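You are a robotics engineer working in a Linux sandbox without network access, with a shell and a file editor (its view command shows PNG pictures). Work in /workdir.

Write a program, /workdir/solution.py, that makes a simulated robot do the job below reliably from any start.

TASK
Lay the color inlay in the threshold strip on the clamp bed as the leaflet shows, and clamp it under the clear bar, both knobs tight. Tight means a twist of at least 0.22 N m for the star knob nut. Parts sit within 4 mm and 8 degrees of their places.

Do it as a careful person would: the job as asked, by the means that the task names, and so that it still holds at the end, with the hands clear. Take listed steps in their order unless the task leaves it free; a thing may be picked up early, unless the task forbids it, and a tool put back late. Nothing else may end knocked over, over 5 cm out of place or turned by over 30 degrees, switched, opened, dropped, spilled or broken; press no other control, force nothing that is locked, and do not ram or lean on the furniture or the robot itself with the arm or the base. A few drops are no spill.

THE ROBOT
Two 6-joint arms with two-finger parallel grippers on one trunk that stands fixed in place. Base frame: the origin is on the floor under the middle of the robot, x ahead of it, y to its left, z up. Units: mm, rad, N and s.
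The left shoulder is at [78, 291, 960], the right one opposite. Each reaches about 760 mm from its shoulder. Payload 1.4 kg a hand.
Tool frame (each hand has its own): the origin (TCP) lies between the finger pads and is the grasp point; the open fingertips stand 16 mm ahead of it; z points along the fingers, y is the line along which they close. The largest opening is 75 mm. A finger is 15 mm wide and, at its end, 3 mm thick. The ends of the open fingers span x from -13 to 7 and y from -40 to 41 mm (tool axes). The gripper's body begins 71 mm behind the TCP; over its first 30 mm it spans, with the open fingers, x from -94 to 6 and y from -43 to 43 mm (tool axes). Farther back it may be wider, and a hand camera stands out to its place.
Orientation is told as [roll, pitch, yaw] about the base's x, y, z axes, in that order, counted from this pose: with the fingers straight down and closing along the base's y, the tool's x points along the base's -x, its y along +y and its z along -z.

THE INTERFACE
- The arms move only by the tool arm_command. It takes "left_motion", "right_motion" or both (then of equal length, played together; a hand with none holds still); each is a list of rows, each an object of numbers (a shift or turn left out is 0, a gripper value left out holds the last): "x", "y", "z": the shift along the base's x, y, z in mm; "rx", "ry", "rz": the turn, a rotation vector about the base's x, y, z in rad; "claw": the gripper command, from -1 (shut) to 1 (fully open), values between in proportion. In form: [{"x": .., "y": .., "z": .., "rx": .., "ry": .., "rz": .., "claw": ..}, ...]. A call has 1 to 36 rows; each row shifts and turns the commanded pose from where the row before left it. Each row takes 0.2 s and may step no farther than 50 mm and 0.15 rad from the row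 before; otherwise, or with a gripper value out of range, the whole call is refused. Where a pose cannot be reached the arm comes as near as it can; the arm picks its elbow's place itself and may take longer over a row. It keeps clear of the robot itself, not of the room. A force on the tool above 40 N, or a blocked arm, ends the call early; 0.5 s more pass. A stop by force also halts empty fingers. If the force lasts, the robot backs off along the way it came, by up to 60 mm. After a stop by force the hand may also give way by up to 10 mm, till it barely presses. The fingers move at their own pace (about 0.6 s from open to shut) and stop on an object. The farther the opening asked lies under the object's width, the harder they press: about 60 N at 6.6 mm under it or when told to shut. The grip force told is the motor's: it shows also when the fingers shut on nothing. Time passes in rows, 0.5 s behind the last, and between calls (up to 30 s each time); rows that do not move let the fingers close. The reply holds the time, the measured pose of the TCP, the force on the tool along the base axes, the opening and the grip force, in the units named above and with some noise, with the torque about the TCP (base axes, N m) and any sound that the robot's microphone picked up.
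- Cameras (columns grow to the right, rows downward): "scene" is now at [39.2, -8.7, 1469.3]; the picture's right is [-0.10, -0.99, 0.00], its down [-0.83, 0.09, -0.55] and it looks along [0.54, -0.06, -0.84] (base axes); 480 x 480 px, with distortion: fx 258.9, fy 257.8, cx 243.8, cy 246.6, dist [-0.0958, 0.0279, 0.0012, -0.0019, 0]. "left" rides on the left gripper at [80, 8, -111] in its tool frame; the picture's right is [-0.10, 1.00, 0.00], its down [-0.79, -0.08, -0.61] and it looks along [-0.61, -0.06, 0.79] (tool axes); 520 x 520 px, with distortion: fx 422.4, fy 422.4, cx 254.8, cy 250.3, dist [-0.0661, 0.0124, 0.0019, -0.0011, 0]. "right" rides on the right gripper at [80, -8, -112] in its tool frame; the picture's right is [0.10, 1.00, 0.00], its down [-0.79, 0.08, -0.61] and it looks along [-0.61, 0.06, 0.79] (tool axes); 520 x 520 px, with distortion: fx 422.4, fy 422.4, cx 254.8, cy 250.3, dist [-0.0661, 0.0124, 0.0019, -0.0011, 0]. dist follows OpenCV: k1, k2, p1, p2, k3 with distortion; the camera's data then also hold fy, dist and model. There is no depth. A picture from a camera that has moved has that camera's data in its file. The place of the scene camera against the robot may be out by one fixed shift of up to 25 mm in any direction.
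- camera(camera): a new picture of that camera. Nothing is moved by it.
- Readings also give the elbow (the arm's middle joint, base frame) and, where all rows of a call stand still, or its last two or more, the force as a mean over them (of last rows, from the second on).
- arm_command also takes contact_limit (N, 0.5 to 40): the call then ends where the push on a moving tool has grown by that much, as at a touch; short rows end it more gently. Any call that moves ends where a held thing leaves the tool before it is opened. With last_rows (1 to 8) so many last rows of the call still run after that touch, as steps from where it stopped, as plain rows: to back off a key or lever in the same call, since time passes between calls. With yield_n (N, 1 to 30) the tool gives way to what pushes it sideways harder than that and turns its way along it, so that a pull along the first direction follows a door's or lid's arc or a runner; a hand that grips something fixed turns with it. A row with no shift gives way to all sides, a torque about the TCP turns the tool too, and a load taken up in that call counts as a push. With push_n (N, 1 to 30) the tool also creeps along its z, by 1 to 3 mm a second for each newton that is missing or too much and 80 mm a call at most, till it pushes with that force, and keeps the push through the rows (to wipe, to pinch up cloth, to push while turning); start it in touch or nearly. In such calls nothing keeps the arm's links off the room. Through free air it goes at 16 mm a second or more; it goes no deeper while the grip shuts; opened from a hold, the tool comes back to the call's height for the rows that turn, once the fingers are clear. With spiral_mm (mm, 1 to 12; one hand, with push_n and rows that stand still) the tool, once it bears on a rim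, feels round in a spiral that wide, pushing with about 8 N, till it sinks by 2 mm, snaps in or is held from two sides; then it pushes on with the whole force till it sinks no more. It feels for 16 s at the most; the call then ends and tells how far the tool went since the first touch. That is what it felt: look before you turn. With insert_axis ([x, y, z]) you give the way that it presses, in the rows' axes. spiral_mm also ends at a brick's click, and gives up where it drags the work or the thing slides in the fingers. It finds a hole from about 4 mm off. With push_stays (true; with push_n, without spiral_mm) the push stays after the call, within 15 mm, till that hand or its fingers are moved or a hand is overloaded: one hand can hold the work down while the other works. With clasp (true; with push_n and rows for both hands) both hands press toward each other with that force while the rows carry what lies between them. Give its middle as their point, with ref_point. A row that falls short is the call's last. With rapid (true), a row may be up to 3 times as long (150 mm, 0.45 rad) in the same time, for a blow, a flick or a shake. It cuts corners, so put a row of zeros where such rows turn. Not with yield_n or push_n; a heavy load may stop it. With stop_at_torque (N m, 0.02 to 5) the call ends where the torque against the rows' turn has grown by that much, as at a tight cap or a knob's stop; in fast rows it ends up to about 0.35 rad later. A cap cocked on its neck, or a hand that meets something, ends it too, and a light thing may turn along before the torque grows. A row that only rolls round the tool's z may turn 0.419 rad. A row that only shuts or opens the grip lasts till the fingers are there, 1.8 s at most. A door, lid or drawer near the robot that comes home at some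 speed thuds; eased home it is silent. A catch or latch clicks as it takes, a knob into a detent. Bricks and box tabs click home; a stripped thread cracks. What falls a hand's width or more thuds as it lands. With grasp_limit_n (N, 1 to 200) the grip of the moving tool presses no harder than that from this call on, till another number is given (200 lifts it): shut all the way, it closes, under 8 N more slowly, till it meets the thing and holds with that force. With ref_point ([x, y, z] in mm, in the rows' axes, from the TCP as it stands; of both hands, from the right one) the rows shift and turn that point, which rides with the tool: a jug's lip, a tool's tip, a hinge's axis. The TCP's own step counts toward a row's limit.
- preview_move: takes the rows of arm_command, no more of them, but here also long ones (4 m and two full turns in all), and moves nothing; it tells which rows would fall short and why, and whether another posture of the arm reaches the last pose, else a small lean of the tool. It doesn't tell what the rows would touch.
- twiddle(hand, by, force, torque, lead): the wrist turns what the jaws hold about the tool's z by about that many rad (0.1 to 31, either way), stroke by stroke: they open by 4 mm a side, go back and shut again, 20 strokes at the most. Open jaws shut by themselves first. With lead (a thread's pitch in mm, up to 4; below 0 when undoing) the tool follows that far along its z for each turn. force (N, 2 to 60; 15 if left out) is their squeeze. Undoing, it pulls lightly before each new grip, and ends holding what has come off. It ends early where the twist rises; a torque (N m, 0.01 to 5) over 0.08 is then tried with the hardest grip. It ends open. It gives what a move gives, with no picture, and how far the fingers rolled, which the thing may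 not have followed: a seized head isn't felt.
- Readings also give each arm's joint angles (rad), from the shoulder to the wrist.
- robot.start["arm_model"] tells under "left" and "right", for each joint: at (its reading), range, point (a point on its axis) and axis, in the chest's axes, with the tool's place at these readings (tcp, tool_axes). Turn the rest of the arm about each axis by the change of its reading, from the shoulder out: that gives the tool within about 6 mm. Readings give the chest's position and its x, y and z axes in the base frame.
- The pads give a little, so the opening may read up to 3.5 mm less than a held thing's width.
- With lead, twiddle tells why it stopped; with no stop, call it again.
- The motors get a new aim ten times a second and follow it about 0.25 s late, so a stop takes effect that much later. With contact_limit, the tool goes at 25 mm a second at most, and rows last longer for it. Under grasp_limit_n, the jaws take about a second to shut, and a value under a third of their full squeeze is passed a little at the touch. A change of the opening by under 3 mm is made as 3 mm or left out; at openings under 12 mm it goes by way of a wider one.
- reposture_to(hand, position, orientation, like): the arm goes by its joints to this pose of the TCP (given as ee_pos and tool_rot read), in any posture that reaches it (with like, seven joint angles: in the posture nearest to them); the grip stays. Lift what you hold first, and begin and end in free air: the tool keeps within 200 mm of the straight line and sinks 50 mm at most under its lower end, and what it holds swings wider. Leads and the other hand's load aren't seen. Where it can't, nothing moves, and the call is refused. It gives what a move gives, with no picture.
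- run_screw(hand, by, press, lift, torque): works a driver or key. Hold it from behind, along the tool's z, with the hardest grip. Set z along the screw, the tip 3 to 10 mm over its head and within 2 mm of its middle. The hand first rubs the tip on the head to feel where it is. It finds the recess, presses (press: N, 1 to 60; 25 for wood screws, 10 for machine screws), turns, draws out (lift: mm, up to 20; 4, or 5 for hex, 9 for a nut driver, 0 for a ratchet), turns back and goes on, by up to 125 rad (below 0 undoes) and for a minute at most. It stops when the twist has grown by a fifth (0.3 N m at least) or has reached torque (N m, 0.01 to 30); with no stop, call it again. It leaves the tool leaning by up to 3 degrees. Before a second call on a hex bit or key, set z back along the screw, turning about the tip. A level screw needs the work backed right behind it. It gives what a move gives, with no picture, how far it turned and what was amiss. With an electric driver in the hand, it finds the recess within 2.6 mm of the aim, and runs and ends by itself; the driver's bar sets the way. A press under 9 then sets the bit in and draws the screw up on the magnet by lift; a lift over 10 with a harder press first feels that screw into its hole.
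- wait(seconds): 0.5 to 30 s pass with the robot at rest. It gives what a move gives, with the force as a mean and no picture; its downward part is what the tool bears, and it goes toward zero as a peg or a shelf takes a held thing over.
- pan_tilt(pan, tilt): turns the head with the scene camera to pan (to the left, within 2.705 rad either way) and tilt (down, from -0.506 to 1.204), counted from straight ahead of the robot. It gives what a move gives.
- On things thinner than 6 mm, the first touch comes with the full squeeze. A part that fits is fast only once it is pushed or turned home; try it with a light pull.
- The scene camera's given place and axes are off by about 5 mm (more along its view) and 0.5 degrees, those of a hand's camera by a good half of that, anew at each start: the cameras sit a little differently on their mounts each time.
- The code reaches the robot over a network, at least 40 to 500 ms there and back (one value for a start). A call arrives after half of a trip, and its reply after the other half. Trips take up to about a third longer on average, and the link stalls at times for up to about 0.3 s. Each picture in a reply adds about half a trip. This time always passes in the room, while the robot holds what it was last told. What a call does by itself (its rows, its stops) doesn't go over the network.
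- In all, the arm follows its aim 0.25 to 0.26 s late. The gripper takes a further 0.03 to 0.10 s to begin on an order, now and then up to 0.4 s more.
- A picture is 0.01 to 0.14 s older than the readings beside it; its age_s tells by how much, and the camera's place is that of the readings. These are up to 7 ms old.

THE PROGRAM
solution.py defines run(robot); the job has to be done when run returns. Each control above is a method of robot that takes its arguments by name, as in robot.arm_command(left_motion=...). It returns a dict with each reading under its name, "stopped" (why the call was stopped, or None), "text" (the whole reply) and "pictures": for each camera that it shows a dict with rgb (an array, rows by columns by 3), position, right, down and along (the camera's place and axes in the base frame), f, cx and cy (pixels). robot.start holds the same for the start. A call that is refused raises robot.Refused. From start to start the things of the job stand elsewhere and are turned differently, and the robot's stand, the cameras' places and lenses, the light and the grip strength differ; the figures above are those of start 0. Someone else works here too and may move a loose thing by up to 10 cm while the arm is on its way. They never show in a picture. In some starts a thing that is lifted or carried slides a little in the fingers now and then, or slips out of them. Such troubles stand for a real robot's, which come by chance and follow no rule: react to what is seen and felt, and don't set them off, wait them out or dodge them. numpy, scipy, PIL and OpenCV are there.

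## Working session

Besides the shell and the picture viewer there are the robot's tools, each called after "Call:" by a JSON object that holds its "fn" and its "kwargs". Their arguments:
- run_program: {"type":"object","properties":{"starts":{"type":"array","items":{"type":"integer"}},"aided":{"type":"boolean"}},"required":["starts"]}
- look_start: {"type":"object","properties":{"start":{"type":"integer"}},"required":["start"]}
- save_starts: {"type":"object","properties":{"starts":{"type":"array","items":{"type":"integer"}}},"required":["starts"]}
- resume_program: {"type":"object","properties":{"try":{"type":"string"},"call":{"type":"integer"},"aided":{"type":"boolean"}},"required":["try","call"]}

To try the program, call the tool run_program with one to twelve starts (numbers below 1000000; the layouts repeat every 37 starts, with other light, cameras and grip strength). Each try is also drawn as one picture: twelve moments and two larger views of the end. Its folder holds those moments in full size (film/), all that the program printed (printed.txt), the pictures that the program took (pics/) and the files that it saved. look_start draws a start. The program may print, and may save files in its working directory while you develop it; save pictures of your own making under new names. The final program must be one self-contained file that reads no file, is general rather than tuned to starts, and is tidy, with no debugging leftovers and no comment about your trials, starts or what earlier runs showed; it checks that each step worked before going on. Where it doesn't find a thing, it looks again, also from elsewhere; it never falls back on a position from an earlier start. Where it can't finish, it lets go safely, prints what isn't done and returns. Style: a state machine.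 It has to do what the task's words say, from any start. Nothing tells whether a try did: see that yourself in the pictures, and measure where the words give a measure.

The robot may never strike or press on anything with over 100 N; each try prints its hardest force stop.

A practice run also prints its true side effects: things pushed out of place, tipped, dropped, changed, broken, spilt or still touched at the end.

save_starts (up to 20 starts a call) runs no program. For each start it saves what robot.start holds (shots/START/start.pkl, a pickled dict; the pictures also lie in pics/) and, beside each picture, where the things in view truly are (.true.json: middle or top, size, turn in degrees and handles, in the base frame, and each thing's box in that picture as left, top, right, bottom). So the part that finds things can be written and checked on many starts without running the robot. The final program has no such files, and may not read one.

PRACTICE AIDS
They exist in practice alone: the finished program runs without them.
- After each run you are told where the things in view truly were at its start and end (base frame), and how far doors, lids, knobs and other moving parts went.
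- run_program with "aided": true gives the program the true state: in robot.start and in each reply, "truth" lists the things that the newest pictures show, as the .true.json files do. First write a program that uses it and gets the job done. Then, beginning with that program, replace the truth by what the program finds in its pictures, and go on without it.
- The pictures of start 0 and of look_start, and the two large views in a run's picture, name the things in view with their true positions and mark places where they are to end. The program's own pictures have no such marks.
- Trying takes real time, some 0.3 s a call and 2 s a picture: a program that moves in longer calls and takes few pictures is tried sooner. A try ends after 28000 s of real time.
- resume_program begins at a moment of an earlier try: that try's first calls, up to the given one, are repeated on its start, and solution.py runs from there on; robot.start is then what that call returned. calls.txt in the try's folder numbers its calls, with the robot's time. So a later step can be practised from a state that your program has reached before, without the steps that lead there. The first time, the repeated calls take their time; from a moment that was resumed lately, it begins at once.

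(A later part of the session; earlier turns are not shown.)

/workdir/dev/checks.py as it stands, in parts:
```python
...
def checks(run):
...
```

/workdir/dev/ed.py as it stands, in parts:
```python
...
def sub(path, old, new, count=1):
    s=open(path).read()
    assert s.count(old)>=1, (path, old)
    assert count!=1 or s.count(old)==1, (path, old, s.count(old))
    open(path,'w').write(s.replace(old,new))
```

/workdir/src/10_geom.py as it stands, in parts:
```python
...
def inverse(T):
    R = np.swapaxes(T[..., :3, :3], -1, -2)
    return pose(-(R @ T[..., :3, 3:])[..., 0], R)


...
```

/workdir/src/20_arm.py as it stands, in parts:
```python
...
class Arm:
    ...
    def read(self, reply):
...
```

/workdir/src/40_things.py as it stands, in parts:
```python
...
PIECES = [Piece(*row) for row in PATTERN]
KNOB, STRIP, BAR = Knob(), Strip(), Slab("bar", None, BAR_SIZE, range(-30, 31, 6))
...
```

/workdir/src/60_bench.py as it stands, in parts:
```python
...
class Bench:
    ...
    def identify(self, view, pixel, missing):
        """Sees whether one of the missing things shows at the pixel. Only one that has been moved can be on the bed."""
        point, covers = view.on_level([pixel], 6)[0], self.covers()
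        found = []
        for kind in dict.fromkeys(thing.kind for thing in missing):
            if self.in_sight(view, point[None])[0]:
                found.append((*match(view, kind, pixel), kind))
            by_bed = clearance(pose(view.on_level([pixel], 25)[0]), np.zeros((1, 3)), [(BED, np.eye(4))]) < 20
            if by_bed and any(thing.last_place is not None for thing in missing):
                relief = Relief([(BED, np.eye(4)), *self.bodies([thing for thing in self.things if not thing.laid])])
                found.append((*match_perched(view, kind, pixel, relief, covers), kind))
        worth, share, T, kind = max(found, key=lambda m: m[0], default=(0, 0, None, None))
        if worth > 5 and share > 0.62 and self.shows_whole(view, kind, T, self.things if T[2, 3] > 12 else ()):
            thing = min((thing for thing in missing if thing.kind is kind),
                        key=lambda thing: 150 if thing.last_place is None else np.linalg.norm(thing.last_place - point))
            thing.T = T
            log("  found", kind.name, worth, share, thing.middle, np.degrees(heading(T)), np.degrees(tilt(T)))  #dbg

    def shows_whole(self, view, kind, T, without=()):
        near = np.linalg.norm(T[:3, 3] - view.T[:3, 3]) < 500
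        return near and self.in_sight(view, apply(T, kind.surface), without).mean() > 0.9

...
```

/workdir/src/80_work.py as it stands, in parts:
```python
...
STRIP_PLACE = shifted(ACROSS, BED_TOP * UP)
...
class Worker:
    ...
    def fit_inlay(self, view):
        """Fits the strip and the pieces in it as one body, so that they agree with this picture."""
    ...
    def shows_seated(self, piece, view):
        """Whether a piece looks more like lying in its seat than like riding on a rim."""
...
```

```bash
cd /workdir && cat src/82_clasp.py; cat dev/debug.py dev/lib.py dev/fake.py dev/checks.py dev/snap.py dev/build.sh
```

```text
# ----------------------------------------------------------------- the bar behind the bed

def leftward(bar):
    """The bar's pose with its x to the left, so that its y points toward the robot."""
    return bar.T if bar.T[1, 0] > 0 else bar.T @ HALF_TURN


def find_again(bench, bar, arms):
    """Makes sure with the hands' cameras that the bar is where it was, and measures it anew."""
    T = refit_slab([bench.look(arm) for arm in arms], BAR, bar.T, bench.covers([bar]), 14, 0.45)
    bar.forget()
    if T is None:
        raise Setback("the bar is not where it was")
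    bar.T = T


class Tow:
    """One stroke of shut fingers that brings the bar to where it is easier to take.

    Hooked over its far edge, they draw it near and in line with the bed. Once it is, they push it
    by its end toward the middle between the arms. At its near end they merely swivel it, which is
    done only if it is needed to get any grip at all.
    """

    HOOK = 12.0

    def __init__(self, bench, bar, needed):
        self.bench, self.bar, self.cost, self.start = bench, bar, np.inf, leftward(bar)
        self.hooks = (-120, -90) * needed + (-45, 0, 40, 80, 120)
        yaws, rolls = degrees(-180, 165, 15), degrees(0, 70, 5)
        R = attitude(yaws[:, None], 0.0, rolls)
        for (first, last, force, extra), arm in itertools.product(self.strokes(), bench.arms):
            ends = [pose(point - FINGER_LENGTH * R[..., 2], R) for point in (first, last)]
            costs = [posture_cost(arm, poses) + 3 * rolls for poses in ends]
            for cost, poses, obstacles in zip(costs, ends, (bench.obstacles(), bench.obstacles([bar]))):
                if (can := np.isfinite(cost)).any():
                    cost[can] += room_cost(hand_room(arm, shifted(poses[can], 3 * UP), 0, obstacles))
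            total = costs[0].min(axis=1) + costs[1].min(axis=1) + extra
            if total.min() < self.cost:
                yaw, self.cost, self.arm, self.force = total.argmin(), total.min(), arm, force
                self.first, self.last = (poses[yaw, cost[yaw].argmin()] for poses, cost in zip(ends, costs))
        log("tow", self.cost, *([self.arm.name, describe(self.first), self.first[:3, 3], describe(self.last), self.last[:3, 3]] if np.isfinite(self.cost) else []))  #dbg

    def strokes(self):
        """Where the fingertips might start and end, with which force, and how much less that would be worth.

        Strokes that tip the bar over the board's edge are kept short, lest its raised end ride up on the bed.
        """
        T, (length, width, height) = self.start, BAR_SIZE
        left, right = apply(T, np.outer((1, -1), (length / 2, 0, 0)))[:, 0]
        on_table = T[2, 3] < TABLE + 2
        line = BOARD_HIGH[0] + width / 2 if on_table else np.clip(min(left, right), 80, 112)
        if max(left, right) > line + 25:
            for along in self.hooks:
                first = apply(T, (along * np.sign(left - right), -width / 2 - self.HOOK, height - 1))
                last = np.array([line + width / 2 + self.HOOK, first[1], TABLE * on_table + height - 1])
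                if first[0] > BOARD_HIGH[0] + width / 2 and not on_table:
                    last[0] = max(last[0], first[0] - max(min(left, right) - 80, 20))
                if first[0] > last[0] + 12:
                    yield first, last, -2.5 * UP, 5 * (along <= 0) + abs(along - 70) / 60
            return
        aside = np.mean([apply(arm.model.base, shoulder(arm.side))[1] for arm in self.bench.arms]) - T[1, 3]
        slides = np.sign(aside) * np.arange(10, min(abs(aside), 150), 10)
        room = clearance(T @ pose(np.outer(slides, (1, 0, 0))), BAR.surface, self.bench.bodies([self.bar])) if len(slides) else []
        for slide in slides[np.cumprod(np.greater(room, 5)) > 0][3:][::-3]:
            first = apply(T, (-np.sign(slide) * (length / 2 + 14), 0, 6))
            yield first, first + (slide + 7 * np.sign(slide)) * T[:3, 0], -0.3 * UP, -abs(slide) / 20

    def draw(self):
        bench, arm, bar = self.bench, self.arm, self.bar
        bench.use(arm)
        bench.travel(arm, raised(self.first, 60), FULL_OPENING)
        find_again(bench, bar, [arm])
        first = shifted(self.first, bar.T[:3, 3] - self.start[:3, 3])
        arm.set_opening(0, 30)
        arm.settle(shifted(first, 12 * UP), 1.5)
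        arm.press(first, self.force)
        bar.forget()
        shares = np.r_[0, eased(max(8, int(distance(self.last, first)[0] / 4)))]
        arm.follow(nudged(first, np.outer(shares, offset(self.last, first))), self.force, 2)
        log("  towed", show(offset(arm.tool, self.last)))  #dbg
        arm.move(shifted(self.last, 50 * UP), 8)


class Clasp:
    """Brings the bar to the board's front, pressed end to end between the shut fingers of both hands.

    It serves where the bar lies too far off for one hand to close across it. The hands lean out to
    get there and may come more upright on the way back, so that the bar lands on an edge and settles.
    """

    FORCE, GAP, HIGH = 7.0, 9.0, STUD_TOP + 32

    def __init__(self, bench, planner):
        self.bench, self.bar = bench, planner.thing
        self.cost, options = np.inf, [self.holds_at_rest(arm) for arm in bench.arms]
        places = planner.stage_places()[:, 6] + abs(np.array(STAGE)[:, 1] - self.bar.middle[1] / 2) / 90
        for place, roll in itertools.product(cheapest(places, 7), degrees(0, 36, 12)):
            landing = pose(STAGE[place] + (6 + 15 * math.sin(roll)) * UP, rot_y(roll) @ rot_z(math.pi / 2)) @ pose(-BAR.middle)
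            costs = [cost + self.cost_along(arm, self.way(landing)[3:], holds, -1) for arm, (holds, cost) in zip(bench.arms, options)]
            cost = max(cost.min() for cost in costs) + 2 * roll + places[place] - places.min()
            if cost < self.cost:
                self.cost, self.landing = cost, landing
                self.holds = [holds[cost.argmin()] for (holds, _), cost in zip(options, costs)]
        log("clasp", self.cost, *([self.landing[:3, 3], np.degrees(tilt(self.landing)), [describe(h) for h in self.holds]] if np.isfinite(self.cost) else []))  #dbg

    def way(self, landing):
        """The bar's poses: at rest, just lifted, high up, over the bed, high in front, landed."""
        start = leftward(self.bar)
        high, front = (shifted(T, (self.HIGH - T[2, 3]) * UP) for T in (pose(start[:3, 3], rot_z(heading(start))), landing))
        return np.array([start, shifted(start, 25 * UP), high, nudged(high, offset(front, high) / 2), front, landing])

    def cost_along(self, arm, way, holds, low):
        """For each hold: the worst posture on the way, and how cramped it is at the way's low pose."""
        poses = way[:, None] @ holds
        cost = posture_cost(arm, poses).max(axis=0)
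        if (can := np.isfinite(cost)).any():
            for gap in (0, self.GAP):
                cost[can] += room_cost(hand_room(arm, poses[low, can] @ pose((-gap, 0, 0)), 0, self.bench.obstacles([self.bar]))) / 4
        return cost

    def holds_at_rest(self, arm):
        """Poses, in the bar's frame, at which a hand lays its fingers' edges flat against its end; and their costs."""
        R = attitude(0.0, 0.0, degrees(-50, 50, 2.5))
        tips = apply(pose(R=R), finger_points(0.0))
        lowest = tips[..., 2].min(axis=1)
        touch = tips[..., 2] < lowest[:, None] + BAR_SIZE[2] - 2
        at = [BAR_SIZE[0] / 2 - tips[..., 0].min(axis=1), -(tips[..., 1] * touch).sum(axis=1) / touch.sum(axis=1), 2 - lowest]
        holds = pose(R=rot_z(math.pi * (arm.side > 0))) @ pose(np.stack(at, axis=1), R)
        return holds, self.cost_along(arm, self.way(np.eye(4))[:3], holds, 0)

    def beside(self, T, hold, height):
        return raised(T @ hold @ pose((-self.GAP, 0, 0)), height)

    def lead(self, start, end, forces=(FORCE, FORCE), gaps=(0, 0)):
        """Leads both hands with the bar from one pose to another, while their force and their gap to its ends change.

        Returns the bar's middle, and whether the hands are as far apart as the bar is long.
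        """
        shares = np.r_[0, eased(max(10, int(distance(end, start)[0] / 9)))]
        poses = nudged(start, np.outer(shares, offset(end, start)))
        force, gap = between(*np.transpose([forces, gaps]), shares).T
        parts = {}
        for arm, hold in zip(self.bench.arms, self.holds):
            inward = arm.side * poses[:, :3, 0]
            parts[arm] = arm.way_along(shifted(poses @ hold, -gap[:, None] * inward), force[:, None] * inward)
        play(parts, 2)
        left, right = (apply(arm.tool @ inverse(hold), BAR.middle) for arm, hold in zip(self.bench.arms, self.holds))
        log("  clasp", *[show(offset(arm.tool, end @ hold)) for arm, hold in zip(self.bench.arms, self.holds)])  #dbg
        return (left + right) / 2, (left - right) @ end[:3, 0] > -3 * self.FORCE

    def carry(self):
        bench, bar = self.bench, self.bar
        for arm, hold in zip(bench.arms, self.holds):
            bench.travel(arm, self.beside(leftward(bar), hold, 60), FULL_OPENING)
        find_again(bench, bar, bench.arms)
        for arm, hold in zip(bench.arms, self.holds):
            arm.set_opening(0, 30)
            arm.settle(self.beside(leftward(bar), hold, 22), 2.0)
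            arm.press(self.beside(leftward(bar), hold, 0))
        find_again(bench, bar, bench.arms)
        way = self.way(self.landing)
        bar.forget()
        self.lead(way[0], way[0], (0, self.FORCE), (self.GAP, 0))
        for start, end in zip(way, way[1:]):
            bar.last_place, held = self.lead(start, end)
            [peek(bench, arm) for arm in bench.arms[:1]]  #dbg
            if not held:
                break
        self.lead(end, end, (self.FORCE, 0), (0, self.GAP))
        for arm, hold in zip(bench.arms, self.holds):
            arm.move(self.beside(end, hold, 50), 8, FULL_OPENING)
        if not held:
            raise Setback("the bar slipped from between the hands")


import pickle, time as _time
VIEWS = []
_LOG = []
np.set_printoptions(precision=1, suppress=True, linewidth=200)
def log(*a):
    if not _LOG: _LOG.append(open("dbg.txt", "w"))
    print(*[round(float(x), 2) if isinstance(x, (float, np.floating)) else x for x in a], file=_LOG[0], flush=True)
def show(x):
    return np.r_[x[:3], np.degrees(x[3:])]
def record(view, name, arm=None):
    d = dict(name=name, rgb=view.image.astype(np.uint8), T=view.T.copy(), told=view.told, focal=view.focal, centre=view.centre, dist=view.dist, free=np.packbits(view.free))
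    if arm is not None:
        d.update(tool=arm.tool, mount=arm.mount, opening=arm.opening, q=arm.q, base=arm.model.base, pinned=view.pinned)
    view.index = len(VIEWS)
    VIEWS.append(None)
    with open("views.pkl", "ab") as f: pickle.dump(d, f)
TAG=['']
def trace(arm, r):
    if not hasattr(arm,'aim'): return
    n=arm.name
    d=dict(name=n, tag=TAG[0], call=_N[0], aim=arm.aim, q=arm.q, j=np.delete(r[n+'_joint angles'],2), sag=arm.lag.sag, drag=arm.lag.drag, friction=arm.lag.friction, F=np.array(r[n+'_wrist_force']), M=arm.moment, opening=arm.opening, tool=arm.tool, text=r['text'] if TAG[0] else '')
    with open("trace.pkl","ab") as f: pickle.dump(d,f)
def describe(T):
    y=T[:3,1]; yaw=np.arctan2(-y[0],y[1]); roll=np.arcsin(y[2]); z=(rot_z(yaw)@rot_x(roll)).T@T[:3,2]
    return 'y%d l%d r%d'%tuple(np.rint(np.degrees([yaw,np.arctan2(-z[0],-z[2]),roll])))

_N=[0,0.0]
def CALLS(): return "call %d t=%d" % tuple(_N)
class Counted:
    def __init__(self, robot): self._r=robot; self.start=robot.start; self.Refused=robot.Refused
    def __getattr__(self, name):
        def f(**k):
            r=getattr(self._r,name)(**k); _N[0]+=1; _N[1]=r.get("t",_N[1])
            if r.get("sound") or "sound" in r["text"].lower() and "none" not in r["text"].lower().split("sound")[1][:12]: log("   SOUND", r["text"].lower().split("sound")[1][:90].replace("\n"," | "))
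            odd=[l for l in r["text"].split("\n") if l and not l.startswith(("t:","left_","right_","chest","head","left joints","right joints","stops so far","stopped in"))]
            if odd and name=="arm_command": log("   TEXT",odd)
            if r.get("stopped"): log("   STOPPED", r["stopped"])
            return r
        return f
def run(robot):
    Job(Counted(robot)).run()

def snapshot(job, state):
    if state.name not in ("CHOOSE","LAY","TAKE","FETCH","RECOVER","FIND"): return
    b=job.bench; ix=lambda t: None if t is None else b.things.index(t)
    d=dict(state=state.name, inspected=job.inspected, red=b.bed_redness, light=b.light, things=[{k:v for k,v in t.__dict__.items() if k!="kind"} for t in b.things],
           done=[(STEPS.index(s),ix(t)) for s,t in job.done.items()], step=job.step and STEPS.index(job.step), thing=ix(job.thing), arm=job.arm and job.arm.name,
           arms=[dict(model=a.model.__dict__, lag=a.lag.__dict__, held=ix(a.held), own={k:v for k,v in a.__dict__.items() if k not in("robot","model","lag","held")}) for a in b.arms])
    with open("snaps.pkl","ab") as f: pickle.dump((_N[0],d),f)
def restore(robot, blob):
    import base64, zlib
    n,d=pickle.loads(zlib.decompress(base64.b64decode(blob))); _N[0]=n
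    robot=Counted(robot); st=dict(robot.start); st["pictures"]={k:robot._r.camera(camera=k)["pictures"][k] for k in ("left","right")}; robot.start=st; _N[0]+=2
    job=Job(robot); b=job.bench; b.bed_redness,b.light=d["red"],d.get("light") or {k:(w,w@TINT-0.02,240.) for k,w in d["wood"].items()}
    for t,x in zip(b.things,d["things"]): t.__dict__.update(x)
    for a,x in zip(b.arms,d["arms"]):
        a.model.__dict__.update(x["model"]); a.lag.__dict__.update(x["lag"]); a.__dict__.update(x["own"]); a.held=None if x["held"] is None else b.things[x["held"]]
        if a.name==d["arm"]: job.arm=a
    job.surveyed=True; job.inspected=d.get("inspected",True)
    job.done={STEPS[s]:b.things[t] for s,t in d["done"]}
    for s,t in job.done.items():
        if s.kind is STRIP: t.T=pose(t.T[:3,3],rot_z(heading(t.T)))
        if s.kind in PIECES: t.seat=s.kind.seats[s.place]; t.T=job.worker.strip.T@t.seat
    if d["step"] is not None:
        job.step=STEPS[d["step"]]; job.thing=b.things[d["thing"]]; job.planner=Planner(b,job.thing,job.worker.place_of(*job.step))
    return job, State[d["state"]]
PEEK=[False]
def peek(bench, arm):
    if not PEEK[0]: return
    r=bench.robot.camera(camera=arm.name); v=View(r["pictures"][arm.name]); v.T=arm.tool@arm.mount; v.pinned=False; record(v,arm.name,arm)
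    log("  peek",len(VIEWS)-1,[(t["centre"],t["yaw"],t["tilt"]) for t in r.get("truth",[]) if "bar" in t["name"]])
import glob,pickle,json,sys,time
for _f in sorted(glob.glob('/workdir/src/*.py')): exec(compile(open(_f).read(),_f,'exec'))
np.set_printoptions(precision=1,suppress=True,linewidth=170)
VIEWS=[]; QUIET=[False]
def log(*a):
    if not QUIET[0]: print(*[round(float(x), 2) if isinstance(x, (float, np.floating)) else x for x in a])
def show(x): return np.r_[x[:3], np.degrees(x[3:])]
def record(*a): pass
def trace(*a): pass
def snapshot(*a): pass
def loadtrace(folder):
    out=[]
    with open(folder+'/trace.pkl','rb') as f:
        while True:
            try: out.append(pickle.load(f))
            except EOFError: return out
def loadpic(path):
    p=json.load(open(path+'.json')); p['rgb']=cv2.imread(path+'.png')[:,:,::-1].copy(); return p
def loadviews(folder):
    out=[]
    with open(folder+'/views.pkl','rb') as f:
        while True:
            try: d=pickle.load(f)
            except EOFError: return out
            t=d['told']; v=View(dict(rgb=d['rgb'],f=d['focal'][0],fy=d['focal'][1],cx=d['centre'][0],cy=d['centre'][1],dist=d['dist'],position=t[:3,3],right=t[:3,0],down=t[:3,1],along=t[:3,2]),d['T'])
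            v.free=np.unpackbits(d['free']).reshape(v.free.shape); v.d=d; v.name=d['name']; v.index=len(out); out.append(v)
def canvas(view,s=1): return cv2.resize(view.image[:,:,::-1].clip(0,255).astype(np.uint8),None,fx=s,fy=s,interpolation=cv2.INTER_CUBIC)
def dots(im,px,s=1,col=(0,255,0),r=0):
    for u,v in px:
        if abs(u)<2000 and abs(v)<2000: cv2.circle(im,(int(round((u+.5)*s-.5)),int(round((v+.5)*s-.5))),r,col,-1)
def draw(im,v,solid,T,s=1,col=(0,255,0),creases=False):
    dots(im,v.project(apply(T,edge_points(solid,apply(inverse(T),v.T[:3,3]),creases)[0])),s,col)
def tile(ims,n,path='/tmp/m.png'):
    ims=list(ims)
    while len(ims)%n: ims.append(np.zeros_like(ims[0]))
    cv2.imwrite(path,np.vstack([np.hstack(ims[i:i+n]) for i in range(0,len(ims),n)]))
BEDS={0:(567,-70),1:(517,-20),2:(517,30),3:(517,-20),4:(417,-70),5:(517,80),6:(567,30),7:(567,-20),8:(467,-20),9:(567,-20),10:(567,-20),11:(517,80),12:(567,-70),13:(467,-120),14:(467,-20),15:(517,30),16:(567,-70),17:(517,30),18:(467,80),19:(517,-70)}
def truth(s):
    t=json.load(open(f'/workdir/shots/{s%37}/pics/000_scene.true.json'))['things']
    for x in t: x['p']=np.array(x['centre'])-[*BEDS[s%37],752]
    return t
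def describe(T):
    y=T[:3,1]; yaw=np.arctan2(-y[0],y[1]); roll=np.arcsin(y[2]); z=(rot_z(yaw)@rot_x(roll)).T@T[:3,2]
    return 'y%d l%d r%d'%tuple(np.rint(np.degrees([yaw,np.arctan2(-z[0],-z[2]),roll])))
exec(open('/workdir/dev/lib.py').read())
QUIET[0]=True
_v=loadviews('/workdir/runs/009_start0'); MOUNTS={x.name:x.d['mount'] for x in _v[1:]}
KN={'star':KNOB,'grooved':STRIP,'clear':BAR,**{p.colour:p for p in PIECES}}
def fake_bench(s):
    class R: start=pickle.load(open(f'/workdir/shots/{s}/start.pkl','rb'))
    b=Bench(R)
    for a in b.arms: a.mount=MOUNTS[a.name]; a.model=Calibration(a.side,inverse(pose([*BEDS[s],752])))
    for t in truth(s):
        n=t['name'].split()[0]
        if n not in KN: continue
        k=KN[n]; th=[x for x in b.all_of(k) if x.T is None][0]
        yaw=np.radians(t['yaw']+(180 if n in('brown','green','black') else 0))
        if t['tilt']<60: T,_=lyings(k,t['p']*[1,1,0],[0],[yaw],degrees(3,46,1))
        else: T,_=lyings(k,t['p']*[1,1,0],range(1,len(k.rests)),yaw+degrees(-30,30,3),[])
        sc=np.array([abs(np.degrees(tilt(x))-t['tilt'])+abs(apply(x,k.middle)[2]-t['p'][2]) for x in T])
        th.T=T[sc.argmin()]
    return b
def desc(T):
    y=T[:3,1]; yaw=np.arctan2(-y[0],y[1]); roll=np.arcsin(y[2]); z=(rot_z(yaw)@rot_x(roll)).T@T[:3,2]
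    return 'y%d l%d r%d'%tuple(np.rint(np.degrees([yaw,np.arctan2(-z[0],-z[2]),roll])))
def snap_bench(run,call):
    s=int(run.split('start')[1]); b=fake_bench(s%37)
    with open(f'/workdir/runs/{run}/snaps.pkl','rb') as f:
        while True:
            n,d=pickle.load(f)
            if n==call: break
    b.bed_redness,b.light=d["red"],d.get("light") or {k:(w,w@TINT-0.02,240.) for k,w in d["wood"].items()}
    for t,x in zip(b.things,d["things"]): t.__dict__.update(x)
    for a,x in zip(b.arms,d["arms"]):
        a.model.__dict__.update(x["model"]); a.lag.__dict__.update(x["lag"]); a.__dict__.update(x["own"]); a.held=None if x["held"] is None else b.things[x["held"]]
    return b
exec(open('/workdir/dev/fake.py').read())
import re
def checks(run):
    L=open(f'/workdir/runs/{run}/dbg.txt').read().split('\n'); V=loadviews('/workdir/runs/'+run); wood={}
    for v in V:
        if v.name=='scene': continue
        px=v.project(BARE_WOOD); px=px[v.is_free(px)]
        if len(px)>25: wood[v.name]=np.median(hues(v.sample(px[None])[0]),axis=0)
        v.wood=wood.get(v.name)
    for i,l in enumerate(L):
        m=re.match(r"STATE CHECK \('(\w+) piece', (\d)",l)
        if not m: continue
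        v=V[int(L[i+1].split()[1])]; b=fake_bench(1); w=Worker(b)
        for t in b.things: t.T=None
        w.strip.T=STRIP_PLACE; w.strip.laid=True
        for k in PIECES:
            for p in (0,1):
                th=b.all_of(k)[p]; th.T=STRIP_PLACE@k.seats[p]
                if (k.colour,str(p))==m.groups(): break
                th.laid=True
            else: continue
            break
        yield v,b,w,th,k,p
# usage: snap.py RUN CALL -> dev/_snap.py (SNAP blob + run that resumes the job); without CALL lists snapshots
import pickle,sys,zlib,base64
S=[]
with open('/workdir/runs/'+sys.argv[1]+'/snaps.pkl','rb') as f:
    while True:
        try: S.append(pickle.load(f))
        except EOFError: break
if len(sys.argv)<3: print([(n,d['state'],d['step']) for n,d in S])
else:
    s=[x for x in S if x[0]==int(sys.argv[2])][0]
    open('/workdir/dev/_snap.py','w').write('\nSNAP=%r\ndef run(robot):\n    job,state=restore(robot,SNAP); job.run(state)\n'%base64.b64encode(zlib.compress(pickle.dumps(s))))
#!/bin/bash
# usage: build.sh final | build.sh [extra files]
cd /workdir
if [ "$1" = final ]; then cat src/*.py | grep -v '#dbg$' > solution.py; else cat src/*.py dev/debug.py "$@" > solution.py; fi
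python3 -c "compile(open('solution.py').read(),'s','exec')" && wc -l solution.py
```

```bash
cd /workdir && cat > /tmp/e.py <<'EOF'
exec(open('dev/ed.py').read())
sub('src/60_bench.py','''        for kind in dict.fromkeys(thing.kind for thing in missing):
''','''        for kind in (kind for kind in (*PIECES, KNOB) if kind.colour == missing[0].kind.colour):
''')
sub('src/60_bench.py','''        if worth > 5 and share > 0.62 and self.shows_whole(view, kind, T, self.things if T[2, 3] > 12 else ()):
            thing = min((thing for thing in missing if thing.kind is kind),
                        key=lambda thing: 150 if thing.last_place is None else np.linalg.norm(thing.last_place - point))
''','''        alike = [thing for thing in missing if thing.kind is kind]
        if alike and worth > 5 and share > 0.62 and self.shows_whole(view, kind, T, self.things if T[2, 3] > 12 else ()):
            thing = min(alike, key=lambda thing: 150 if thing.last_place is None else np.linalg.norm(thing.last_place - point))
''')
EOF
python3 /tmp/e.py; cat dev/ed.py
cat > /tmp/t1.py <<'EOF'
exec(open('/workdir/dev/checks.py').read())
QUIET[0]=False
for run in ('033_start1','033_start11'):
    for v,b,w,th,k,p in checks(run):
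        for t in b.things:
            if t.laid and t.kind in PIECES: t.seat=inverse(STRIP_PLACE)@t.T
        th.seat=k.seats[p]; th.laid=True
        t0=time.time()
        print(run,v.index,k.name,p)
        w.fit_inlay(v); print('   ->',w.shows_seated(th,v),round(time.time()-t0,2))
EOF
python3 /tmp/t1.py 2>&1 | head -120
```

```text
import re
def sub(path, old, new, count=1):
    s=open(path).read()
    assert s.count(old)>=1, (path, old)
    assert count!=1 or s.count(old)==1, (path, old, s.count(old))
    open(path,'w').write(s.replace(old,new))
033_start1 27 black piece 0
  inlay 0.96 286 [-0.1  0.4  0.3 -0.   0.   0.1]
  lies 0.93 38 riding 0.82 37 False slide 0.16
   -> True 0.37
033_start1 31 black piece 1
  inlay 0.87 104 [-0.5 -0.2  0.2 -0.1 -0.  -0. ]
  lies 0.92 47 riding 0.9 46 False slide 1.75
   -> True 0.37
033_start1 35 pink piece 0
  inlay 0.94 301 [-0.5  0.8  0.2  0.1  0.   0. ]
  lies 0.97 33 riding 0.86 30 False slide 0.41
   -> True 0.41
033_start1 43 pink piece 1
  inlay 0.84 149 [-0.4  0.7  0.1 -0.   0.  -0.1]
  lies 0.96 50 riding 0.98 51 False slide -0.05
   -> True 0.43
033_start1 47 green piece 0
  inlay 0.9 300 [-0.5  0.5  0.1  0.   0.   0.1]
  lies 0.97 33 riding 0.79 30 False slide -0.19
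   -> True 0.38
033_start1 51 green piece 1
  inlay 0.9 333 [-0.5 -0.6  0.4 -0.   0.  -0. ]
  lies 1.0 34 riding 0.81 29 False slide -0.17
   -> True 0.42
033_start1 55 brown piece 0
  inlay 0.79 198 [-0.5 -1.1  0.3  0.1  0.  -0. ]
  lies 0.92 48 riding 0.69 36 False slide 0.22
   -> True 0.52
033_start1 69 brown piece 1
  inlay 0.83 254 [-0.6  0.1  0.2 -0.   0.  -0. ]
  lies 0.87 45 riding 0.94 49 False slide 2.05
   -> True 0.58
033_start1 73 blue piece 0
  inlay 0.84 295 [-0.5  0.9  0.3 -0.1  0.  -0. ]
  lies 0.71 24 riding 0.77 27 False slide 0.04
   -> True 0.47
033_start1 77 blue piece 1
  inlay 0.77 293 [-0.6 -1.3  0.4  0.1  0.  -0.1]
  lies 0.91 31 riding 0.86 30 False slide 1.24
   -> True 0.55
033_start11 27 black piece 0
  inlay 0.92 181 [-0.2  0.6  0.2  0.   0.   0.2]
  lies 0.93 38 riding 0.87 40 False slide 0.72
   -> True 0.35
033_start11 37 black piece 1
  inlay 0.88 113 [-0.5  0.6  0.1 -0.  -0.  -0.1]
  lies 1.0 41 riding 1.0 41 False slide 0.1
   -> True 0.33
033_start11 41 pink piece 0
  inlay 0.9 163 [-0.5  0.6  0.1  0.  -0.   0.1]
  lies 1.0 34 riding 0.94 32 False slide 1.44
   -> True 0.36
033_start11 45 pink piece 1
  inlay 0.81 131 [-0.5  1.2  0.1 -0.   0.  -0.1]
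  lies 0.96 50 riding 0.81 42 False slide 0.05
   -> True 0.46
033_start11 49 green piece 0
  inlay 0.85 183 [-0.7 -0.1  0.1  0.  -0.  -0. ]
  lies 0.98 51 riding 0.92 48 False slide 2.36
   -> True 0.47
033_start11 53 green piece 1
  inlay 0.93 183 [-0.7  0.2  0.1 -0.   0.   0.1]
  lies 0.98 41 riding 0.95 40 False slide 0.98
   -> True 0.47
033_start11 61 brown piece 0
  inlay 0.95 252 [-0.7  0.2 -0.  -0.  -0.   0.1]
  lies 0.98 41 riding 1.0 42 False slide -0.06
   -> True 0.51
033_start11 66 brown piece 1
  inlay 0.93 341 [-0.3 -1.1  0.3  0.1  0.   0.1]
  lies 1.0 34 riding 0.77 27 False slide 0.03
   -> True 0.49
033_start11 70 blue piece 0
  inlay 0.93 333 [-0.6 -0.3 -0.  -0.  -0.   0. ]
  lies 0.88 46 riding 0.9 47 False slide -0.19
   -> True 0.56
033_start11 74 blue piece 1
  inlay 0.83 281 [-0.6 -1.2  0.4  0.1  0.   0. ]
  lies 0.65 22 riding 0.54 19 False slide 2.27
   -> True 0.61
033_start11 82 blue piece 1
  inlay 0.93 359 [-0.7 -0.4  0.1 -0.  -0.   0.1]
  lies 1.0 34 riding 0.97 37 False slide 1.65
   -> True 0.62
```

```bash
cd /workdir && python3 dev/snap.py 033_start11 | tr ')' '\n' | tail -30 | tr '\n' ')' ; python3 dev/snap.py 033_start11 460 && dev/build.sh dev/_snap.py
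```

```text
, (376, 'TAKE', 10), (388, 'LAY', 10), (402, 'RECOVER', 10), (409, 'CHOOSE', 10), (409, 'FIND', 10), (409, 'TAKE', 10), (420, 'RECOVER', 10), (435, 'CHOOSE', 10), (435, 'FIND', 10), (435, 'TAKE', 10), (445, 'LAY', 10), (460, 'CHOOSE', 10), (464, 'CHOOSE', None), (464, 'FIND', 10), (464, 'TAKE', 10), (480, 'RECOVER', 10), (482, 'CHOOSE', 10), (482, 'FIND', 10), (482, 'TAKE', 10), (492, 'RECOVER', 10), (499, 'CHOOSE', 10), (499, 'FIND', 10), (694, 'RECOVER', 10), (699, 'RECOVER', 10), (704, 'RECOVER', 10), (709, 'RECOVER', 10), (716, 'CHOOSE', 10), (716, 'FIND', 10), (908, 'RECOVER', 10)])2603 solution.py
```

Call:
{"fn": "resume_program", "kwargs": {"try": "033_start11", "call": 460}}

```text
start 11: the program ran to its end; ended at 1811 s after 393 calls; force stops 0; side effects: none; picture: runs/034_start11/film.png
truly, at the start (base frame, mm): grooved threshold strip middle [395.0, 93.0, 758.0], turned 76.0 degrees; blue inlay piece middle [398.0, 320.0, 758.0], turned -31.0 degrees; blue inlay piece middle [603.0, -121.0, 758.0], turned 154.0 degrees; brown inlay piece middle [452.0, -124.0, 758.0], turned 92.0 degrees; brown inlay piece middle [448.0, -294.0, 758.0], turned 149.0 degrees; green inlay piece middle [375.0, -122.0, 758.0], turned -111.0 degrees; green inlay piece middle [354.0, 384.0, 758.0], turned -24.0 degrees; pink inlay piece middle [608.0, 408.0, 758.0], turned -98.0 degrees; pink inlay piece middle [355.0, 442.0, 758.0], turned -90.0 degrees; black inlay piece middle [433.0, 434.0, 758.0], turned 170.0 degrees; black inlay piece middle [382.0, -180.0, 758.0], turned 35.0 degrees; clear pressure bar middle [613.0, 189.0, 758.0], turned 85.0 degrees; star knob nut middle [522.0, 387.0, 763.0], turned -45.0 degrees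; star knob nut middle [627.0, -204.0, 763.0], turned 13.0 degrees; inlay parts board middle [497.0, 80.0, 746.0], turned -90.0 degrees; inlay clamp bed middle [517.0, 80.0, 782.0], turned -90.0 degrees
truly, at the end (base frame, mm): grooved threshold strip middle [518.0, 80.0, 778.0], turned 89.0 degrees; blue inlay piece middle [518.0, 94.0, 787.0], turned 89.0 degrees; blue inlay piece middle [518.0, 68.0, 787.0], turned 89.0 degrees; brown inlay piece middle [519.0, 118.0, 787.0], turned 89.0 degrees; brown inlay piece middle [518.0, 43.0, 787.0], turned -91.0 degrees; green inlay piece middle [517.0, 19.0, 787.0], turned -91.0 degrees; green inlay piece middle [519.0, 141.0, 787.0], turned 89.0 degrees; pink inlay piece middle [519.0, 165.0, 787.0], turned 89.0 degrees; pink inlay piece middle [517.0, -4.0, 787.0], turned 89.0 degrees; black inlay piece middle [520.0, 186.0, 787.0], turned 89.0 degrees; black inlay piece middle [517.0, -25.0, 787.0], turned -91.0 degrees; clear pressure bar middle [518.0, 81.0, 800.0], turned 89.0 degrees; star knob nut middle [519.0, 232.0, 818.0], turned 119.0 degrees; star knob nut middle [515.0, -72.0, 816.0], turned 113.0 degrees; folded crew t-shirt middle [521.0, -709.0, 769.0], turned -89.0 degrees; folded crew t-shirt middle [538.0, -704.0, 749.0], turned -91.0 degrees
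The inlay is laid and clamped.
```

```bash
cd /workdir && ls runs/034_start11 && cat runs/034_start11/printed.txt | tail -20 && grep -v "^     move\|^     press" runs/034_start11/dbg.txt | cut -c1-200 | head -330
```

```text
calls.txt
dbg.txt
film
film.png
pics
printed.txt
snaps.pkl
solution.py
trace.pkl
views.pkl
The inlay is laid and clamped.
STATE CHOOSE ('blue piece', 1) call 462 t=0
STATE INSPECT ('blue piece', 1) call 462 t=0
look 0 left (0.96, 286) at [-20.8  58.4 135.3] moved [-0.4 -0.9  0.  -0.1  0.  -0. ]
  inlay 0.98 610 [-0.8 -0.2  0.1 -0.  -0.1 -0. ]
  lies 1.0 41 riding 0.87 41 False slide 0.52
  lies 1.0 42 riding 0.82 41 False slide 0.15
  lies 0.93 39 riding 1.0 34 False slide -0.26
  lies 0.93 26 riding 0.89 31 False slide 0.61
  lies 0.98 41 riding 0.8 39 False slide -0.09
look 1 left (0.98, 259) at [-30.4 -59.7 134.8] moved [-0.9 -1.4 -0.1  0.   0.  -0.1]
  inlay 0.88 532 [-0.7 -0.1  0.1 -0.  -0.1  0. ]
  lies 1.0 41 riding 0.94 47 False slide 0.48
  lies 0.9 37 riding 0.78 38 False slide 0.95
  lies 0.97 28 riding 0.91 41 False slide 0.9
  lies 0.93 39 riding 0.89 34 False slide 0.6
  lies 0.98 43 riding 0.68 34 False slide 1.82
STATE CHOOSE None call 466 t=961
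STATE FIND ('bar', 0) call 466 t=961
STATE FETCH ('bar', 0) call 466 t=961
clasp inf
STATE TAKE ('bar', 0) call 466 t=961
plan bar left 2.97 y109 l24 r0 [ 95.9 111.1  24.1] 63.62
look 2 left (0.99, 79) at [ 93.4 108.1  74.1] moved [ 0.1 -0.5  0.4 -0.  -0.  -0.1]
  way 0 1.0 124 0.06 [ 96.3 109.1   0.1] 0.01
plan bar left 3.1 y109 l24 r0 [ 97.3 131.   24.1] 64.28
  at grip [ 1.9 -0.2  5.1 -0.  -0.2 -0.1]
  closed 0.0 [ 2.5 -1.3  6.4 -0.4 -0.6 -0.3]
SETBACK the grip on the bar missed
STATE RECOVER ('bar', 0) call 481 t=1000
STATE CHOOSE ('bar', 0) call 488 t=1009
STATE FIND ('bar', 0) call 488 t=1009
STATE FETCH ('bar', 0) call 488 t=1009
clasp inf
STATE TAKE ('bar', 0) call 488 t=1009
plan bar left 3.1 y109 l24 r0 [ 95.6 111.1  24.1] 63.62
look 3 left (0.98, 80) at [ 94.1 112.5  69.3] moved [-0.  -0.3  0.3 -0.1 -0.  -0. ]
  way 0 1.0 118 0.09 [ 99.8 108.8   0.1] 0.01
plan bar left 2.97 y109 l24 r0 [ 99.1 110.8  24.1] 63.62
  at grip [-0.9  0.8 -1.6  0.1  0.2  0.4]
  closed 33.5 [-0.   0.9 -1.6  0.1 -0.1  0.1]
look 4 left (0.99, 74) at [ 93.9 113.   48. ] moved [-0.  -0.7 -0.1 -0.   0.  -0. ]
  held 0.98 49 moved [ 0.4 -0.3 -0.5  0.2  0.2 -0.9] opening 33.5
STATE LAY ('bar', 0) call 499 t=1034
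look 5 left (1.0, 93) at [  4.2   3.8 100.2] moved [-0.1 -0.1  0.  -0.  -0.  -0. ]
look 6 right (0.96, 130) at [  10.4 -196.4  152.4] moved [ 0.7 -0.3  0.   0.  -0.2 -0. ]
  held 0.92 113 moved [ 6.6 -0.   2.9  0.1 -0.4 -0.2] opening 33.5
look 7 left (1.0, 80) at [-0.5  8.  88.3] moved [-0.3 -0.3 -0.3  0.   0.  -0.1]
look 8 right (0.94, 130) at [  10.4 -196.1  152.4] moved [ 0.6 -0.   0.   0.  -0.1 -0. ]
  held 0.99 121 moved [-0.3  0.1 -0.3 -0.  -0.2  0.1] opening 33.5
  over [-0.6 -1.8 25.7  0.4 -0.1 -0.3]
  ends [ 151.4    1.8   10.8 -148.6    1.3    8.7]
look 9 left (1.0, 63) at [-0.4 11.1 63.4] moved [ 0.1  0.   0.   0.  -0.   0. ]
look 10 right (0.92, 142) at [  10.2 -195.6  152.5] moved [ 0.3  0.5  0.1  0.  -0.2  0. ]
  held 0.98 124 moved [-0.4  0.  -0.5 -0.  -0.1  0.1] opening 33.5
  ends [ 151.8    0.7    2.  -148.2    0.4    0.1]
STATE CHECK ('bar', 0) call 518 t=1066
look 11 right (0.96, 118) at [ -18.8 -137.2  123.4] moved [-0.  -0.4  0.2 -0.1  0.1 -0.1]
look 12 left (0.98, 247) at [-21.6 171.6 132.1] moved [ 0.1  0.5  0.1  0.  -0.   0. ]
  bar 0.73 185 [-0.7  0.5 -0.5  0.2  0.5 -0.7]
STATE CHOOSE ('bar', 0) call 524 t=1083
STATE FIND ('knob', 0) call 524 t=1083
STATE TAKE ('knob', 0) call 524 t=1083
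plan knob left 0.1 y-46 l-12 r0 [  3.2 309.8  31. ] 46.58
look 13 left (0.94, 101) at [  3.1 307.2  79.5] moved [-0.1 -0.4 -0.3 -0.1  0.  -0. ]
  found knob 16.41 0.88 [  5.  307.4  11.5] 15.19 0.0
plan knob left 0.13 y-45 l-12 r0 [  2.8 309.6  31. ] 46.58
  at grip [ 0.7  0.8  1.6  0.  -0.4 -0.1]
  closed 34.4 [ 0.7  0.3  1.8  0.  -0.4  0.1]
look 14 left (0.99, 80) at [  3.  310.   59.6] moved [-0.1 -0.2 -0.8 -0.1  0.   0. ]
  held 0.88 22 moved [-0.5  0.7 -0.2  0.3 -0.3  0.5] opening 34.4
STATE LAY ('knob', 0) call 534 t=1100
look 15 left (0.97, 78) at [ -3.1 150.8 102.9] moved [-0.1  0.2 -0.3  0.   0.1  0. ]
  held 0.88 22 moved [ 0.   0.  -0.  -0.1  0.1 -0.1] opening 34.4
STATE CHECK ('knob', 0) call 549 t=1132
look 16 left (0.91, 233) at [  3.2 153.9 119.3] moved [ 0.  -0.2  0.3 -0.   0.   0.1]
  knob 0.92 36 [-0.4 -0.1 -0.3  0.  -0.   0.5]
STATE CHOOSE ('knob', 0) call 550 t=1132
STATE FIND ('knob', 1) call 550 t=1132
STATE TAKE ('knob', 1) call 550 t=1132
plan knob right 1.88 y12 l-24 r0 [ 105.4 -285.6   31.1] 46.58
look 17 right (1.0, 37) at [ 108.9 -289.7   79.8] moved [ 0.9 -0.2  0.7  0.  -0.1 -0. ]
  found knob 15.87 0.83 [ 111.  -283.9   11.5] 12.54 0.0
plan knob right 1.9 y13 l-24 r0 [ 105.4 -285.2   31.1] 46.58
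  at grip [ 0.4 -0.2  2.7 -0.  -0.1  0.1]
  closed 34.4 [-0.5  0.1  1.  -0.1 -0.   0.3]
look 18 right (1.0, 38) at [ 102.  -285.2   58. ] moved [-0.   0.1  0.  -0.  -0.   0. ]
  held 0.92 22 moved [-0.5  0.4 -0.8  0.2 -1.1 -0. ] opening 34.4
STATE LAY ('knob', 1) call 563 t=1159
look 19 right (0.99, 275) at [   1.4 -157.6  101.3] moved [ 0.3 -0.7  0.3  0.   0.1 -0.1]
  held 0.96 26 moved [ 2.7 -0.   1.9  0.1 -0.   0.3] opening 34.1
STATE CHECK ('knob', 1) call 578 t=1193
look 20 right (1.0, 66) at [  -1.  -148.9  119.2] moved [ 0. -0. -0.  0.  0. -0.]
  knob 0.87 34 [ 0.1 -0.1 -0.4  0.   0.   1.1]
STATE CHOOSE ('knob', 1) call 579 t=1193
STATE TIGHTEN None call 579 t=1193
screw left 0.04 -12.0 40.0
screw right 1.56 -24.0 100.0
look 21 left (0.99, 98) at [ -3.6 153.7 112.7] moved [-0.2 -0.  -0.  -0.  -0.  -0. ]
  twist 59.86 7.54 [ 0.4 -0.2 -0.6 -0.   0.   0.2] 0.05 34.1
  twist 59.6 -67.46 [ 0.6  0.3 -0.2 -0.1  0.1  0.2] 0.04 34.1
  twist 59.47 -105.0 [ 0.2 -0.  -0.4  0.1  0.1  0.3] 0.03 34.1
  twist 59.21 -60.0 [0.9 1.5 1.  0.2 0.2 0.4] 0.04 34.1
  twist 59.05 -105.0 [1.  0.7 1.3 0.2 0.3 0.2] 0.0 34.1
  twist 58.79 -60.0 [ 0.7  1.8 -0.8  0.5  0.2  0.3] 0.05 34.1
  twist 58.63 -105.0 [ 0.8  1.2 -0.4  0.6  0.3  0.1] 0.03 34.1
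  twist 58.37 -60.0 [0.8 1.3 0.7 0.4 0.3 0.4] -0.01 34.1
  twist 58.22 -105.0 [1.  0.7 0.9 0.5 0.5 0.2] 0.02 34.1
  twist 57.96 -60.0 [1.5 0.4 0.4 0.1 0.1 0.4] 0.05 34.1
  twist 57.8 -105.0 [0.9 0.3 0.7 0.2 0.6 0.1] 0.05 34.1
  twist 57.54 -60.0 [2.1 0.  0.5 0.3 0.3 0. ] 0.0 34.1
  twist 57.38 -105.0 [ 1.7 -0.5  0.8  0.6  0.8  0.1] 0.03 34.1
  twist 57.12 -60.0 [ 1.8  0.8 -0.9  0.6  0.4  0.3] -0.01 34.1
  twist 56.97 -105.0 [ 1.9  0.7 -0.5  0.6  0.6 -0.1] 0.06 34.1
  twist 56.71 -60.0 [ 2.7 -0.1 -0.1  0.3  0.3  0.1] 0.03 34.1
  twist 56.55 -105.0 [ 1.9 -0.5  0.5  0.5  0.7 -0.3] 0.06 34.1
  twist 56.29 -60.0 [ 2.9 -0.2 -0.4  0.4  0.6 -0.2] 0.01 34.1
  twist 56.13 -105.0 [ 2.  -0.4  0.3  0.5  1.  -0.2] 0.05 34.1
  twist 55.87 -60.0 [ 2.6  0.2 -0.5  0.5  0.2  0.1] 0.0 34.1
  twist 55.72 -105.0 [ 2.7 -0.2  0.1  0.6  1.  -0. ] 0.01 34.1
  twist 55.46 -60.0 [ 3.6 -0.2 -1.2  0.1  0.4 -0. ] 0.05 34.1
  twist 55.3 -105.0 [ 2.6 -0.7 -0.5  0.2  1.2 -0.3] 0.02 34.1
  twist 55.04 -60.0 [ 3.7 -0.2 -1.7  0.4  0.4 -0.1] 0.04 34.1
look 22 right (0.97, 323) at [  -0.3 -164.2  112.4] moved [-0.3 -0.6  0.  -0.   0.   0.1]
  twist 59.86 83.08 [ 0.2  0.2 -1.5 -0.1  0.2  0.4] 0.01 34.1
  twist 59.6 8.08 [-0.1  0.7 -2.2 -0.1  0.9  0.2] 0.04 34.1
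  twist 59.41 -45.0 [ 0.6  1.1 -2.3  0.7  0.6 -0.4] 0.02 34.1
  twist 59.15 -0.0 [ 3.8  0.6 -1.3 -0.2 -0.2  0.5] 0.07 34.1
  twist 59.0 -45.0 [ 3.1 -1.4 -0.7 -0.  -0.2 -0. ] 0.02 34.1
  twist 58.74 0.0 [ 4.8  0.3 -0.9  0.  -0.6  0.2] 0.03 34.1
  twist 58.58 -45.0 [ 3.4 -2.3 -1.1 -0.3 -0.3 -0.2] 0.01 34.1
  twist 58.32 0.0 [ 4.8  0.6 -2.9 -0.1 -0.4  0.1] 0.04 34.1
  twist 58.16 -45.0 [ 3.4 -1.9 -3.1 -0.3  0.  -0.9] 0.03 34.1
  twist 57.9 -0.0 [ 4.4  0.7 -2.  -0.1 -0.4  0. ] 0.04 34.4
  twist 57.75 -45.0 [ 3.3 -2.  -1.5 -0.4 -0.1 -0.2] -0.04 34.4
  twist 57.49 0.0 [ 5.4  0.5 -2.4 -0.3 -0.4 -0.3] -0.03 34.4
  twist 57.33 -45.0 [ 3.7 -2.5 -2.3 -0.5 -0.3 -0.8] 0.01 34.1
  twist 57.07 0.0 [ 4.7  0.9 -4.2 -0.3 -0.1 -0.3] 0.04 34.4
  twist 56.91 -45.0 [ 3.6 -2.3 -3.7 -0.2 -0.2 -0.5] 0.01 34.4
  twist 56.65 0.0 [ 4.5  0.8 -2.7 -0.4 -0.2 -0.4] -0.01 34.4
  twist 56.5 -45.0 [ 3.2 -2.1 -2.5 -0.5  0.  -0.5] 0.02 34.4
  twist 56.24 0.0 [ 5.1  0.9 -3.7 -0.4 -0.6 -0.1] -0.03 34.4
  twist 56.08 -45.0 [ 3.7 -2.3 -3.9 -0.6 -0.3 -0.7] 0.05 34.4
  twist 55.82 0.0 [ 5.8  0.8 -3.  -0.5 -0.5 -0.3] -0.03 34.4
  twist 55.66 -45.0 [ 3.9 -3.2 -3.1 -0.8 -0.2 -1.5] 0.0 34.4
  twist 55.4 0.0 [ 6.   0.9 -4.7 -0.5 -0.6 -0.6] 0.02 34.7
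  twist 55.25 -45.0 [ 4.1 -3.2 -4.4 -0.7 -0.2 -0.9] -0.02 34.7
  twist 55.16 50.0 [ 3.6  5.2 -4.3  0.2 -0.8 -0.2] 0.02 35.0
  twist 55.07 25.0 [ 5.1  3.8 -4.6 -0.2 -0.6 -0.4] 0.05 34.7
  twist 54.99 0.0 [ 5.6  1.2 -4.5 -0.4 -0.8 -0.4] -0.01 34.7
  twist 54.9 -25.0 [ 5.3 -1.3 -4.8 -0.7 -0.5 -1. ] -0.03 34.7
  twist 54.83 -45.0 [ 4.1 -3.  -5.1 -0.7 -0.1 -1.1] 0.03 34.7
  twist 54.74 50.0 [ 3.8  5.1 -4.4 -0.2 -0.7  0.2] -0.02 35.0
  twist 54.66 25.0 [ 5.3  3.9 -5.1 -0.4 -0.8 -0.1] 0.01 35.0
  twist 54.57 0.0 [ 6.   1.1 -4.8 -0.6 -0.7 -0.5] 0.02 35.0
  twist 54.48 -25.0 [ 5.6 -1.6 -4.9 -0.8 -0.3 -0.9] 0.02 35.0
  twist 54.41 -45.0 [ 4.3 -3.7 -5.2 -0.8 -0.1 -0.9] -0.02 35.0
  twist 54.33 50.0 [ 3.6  4.8 -5.3 -0.1 -0.5  0.1] -0.02 35.3
  twist 54.24 25.0 [ 5.   3.8 -5.7 -0.3 -0.6 -0.4] -0.01 35.0
  twist 54.15 -0.0 [ 5.5  1.1 -5.8 -0.4 -0.5 -0.2] -0.01 35.0
  twist 54.07 -25.0 [ 5.1 -1.6 -5.9 -0.5 -0.2 -1. ] 0.01 35.0
  twist 54.0 -45.0 [ 3.6 -3.3 -6.3 -0.6  0.  -1.1] 0.0 35.0
  twist 53.91 50.0 [ 3.8  6.3 -5.2  0.1 -0.8 -0. ] 0.08 35.3
  twist 53.82 25.0 [ 5.6  4.2 -5.5 -0.1 -0.6 -0.3] 0.04 35.3
  twist 53.74 0.0 [ 6.3  0.9 -5.7 -0.5 -0.6 -1. ] 0.02 35.3
  twist 53.65 -25.0 [ 5.7 -1.7 -6.  -0.6  0.1 -1.4] 0.02 35.0
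  twist 53.58 -45.0 [ 4.2 -3.9 -6.3 -0.6  0.2 -1.7] 0.04 35.0
  twist 53.49 50.0 [ 4.2  5.8 -5.8  0.1 -0.5 -0.1] 0.0 35.6
  twist 53.41 25.0 [ 5.6  4.3 -6.1 -0.2 -0.6 -0.6] 0.0 35.6
  twist 53.32 0.0 [ 6.3  1.  -5.9 -0.4 -0.5 -0.8] 0.03 35.6
  twist 53.23 -25.0 [ 5.9 -1.9 -6.1 -0.5 -0.  -1. ] 0.02 35.6
  twist 53.16 -45.0 [ 4.  -4.1 -6.6 -0.7  0.3 -1.8] 0.02 35.3
  twist 53.08 50.0 [ 4.2  6.3 -7.1 -0.  -0.5  0.2] 0.06 36.0
  twist 52.99 25.0 [ 6.   4.3 -7.5 -0.3 -0.5  0.6] 0.14 35.6
  twist 52.9 0.0 [ 8.1  1.3 -7.3 -0.9 -0.8  1.3] 0.28 34.4
  twist 52.88 -6.0 [ 7.1  0.6 -7.2 -1.1 -0.3  1.2] 0.31 34.1
look 23 left (0.93, 79) at [  0.3 153.4 107.2] moved [-0.9 -0.4  0.3 -0.   0.  -0. ]
  twist 55.01 -8.0 [ 0.2  0.1  2.   0.  -0.2  1.1] 0.06 34.1
  twist 54.93 -33.0 [0.3 1.4 1.6 0.1 0.2 1.2] 0.17 34.1
  twist 54.84 -58.0 [0.7 1.7 1.6 0.4 0.4 1.5] 0.15 34.1
  twist 54.75 -83.0 [0.8 1.2 1.7 0.7 0.5 1.7] 0.17 34.1
  twist 54.68 -105.0 [2.2 2.5 2.3 0.8 0.3 1.8] 0.27 34.1
  twist 54.59 -10.0 [-2.8  0.8 -3.2  0.2  0.4  2.7] 0.35 34.1
  twist 54.5 -35.0 [-2.2  3.  -3.1  0.6  0.8  3.3] 0.39 34.1
  twist 54.41 -60.0 [-0.9  3.5 -3.1  1.   0.7  3.4] 0.49 34.1
  twist 54.39 -66.0 [-0.7  3.6 -3.1  1.   0.6  3.6] 0.5 34.1
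look 24 right (0.89, 217) at [   0.3 -159.2  100.4] moved [ 1.1 -0.9 -0.3 -0.  -0.1  0.3]
  twist 52.86 46.0 [ 0.9 -0.2  0.4 -0.3 -0.6  6.6] 1.02 34.1
  twist 52.83 40.0 [ 1.5  0.8  0.1 -0.8 -1.   7.1] 1.09 35.0
STATE RETIRE None call 852 t=1805
```

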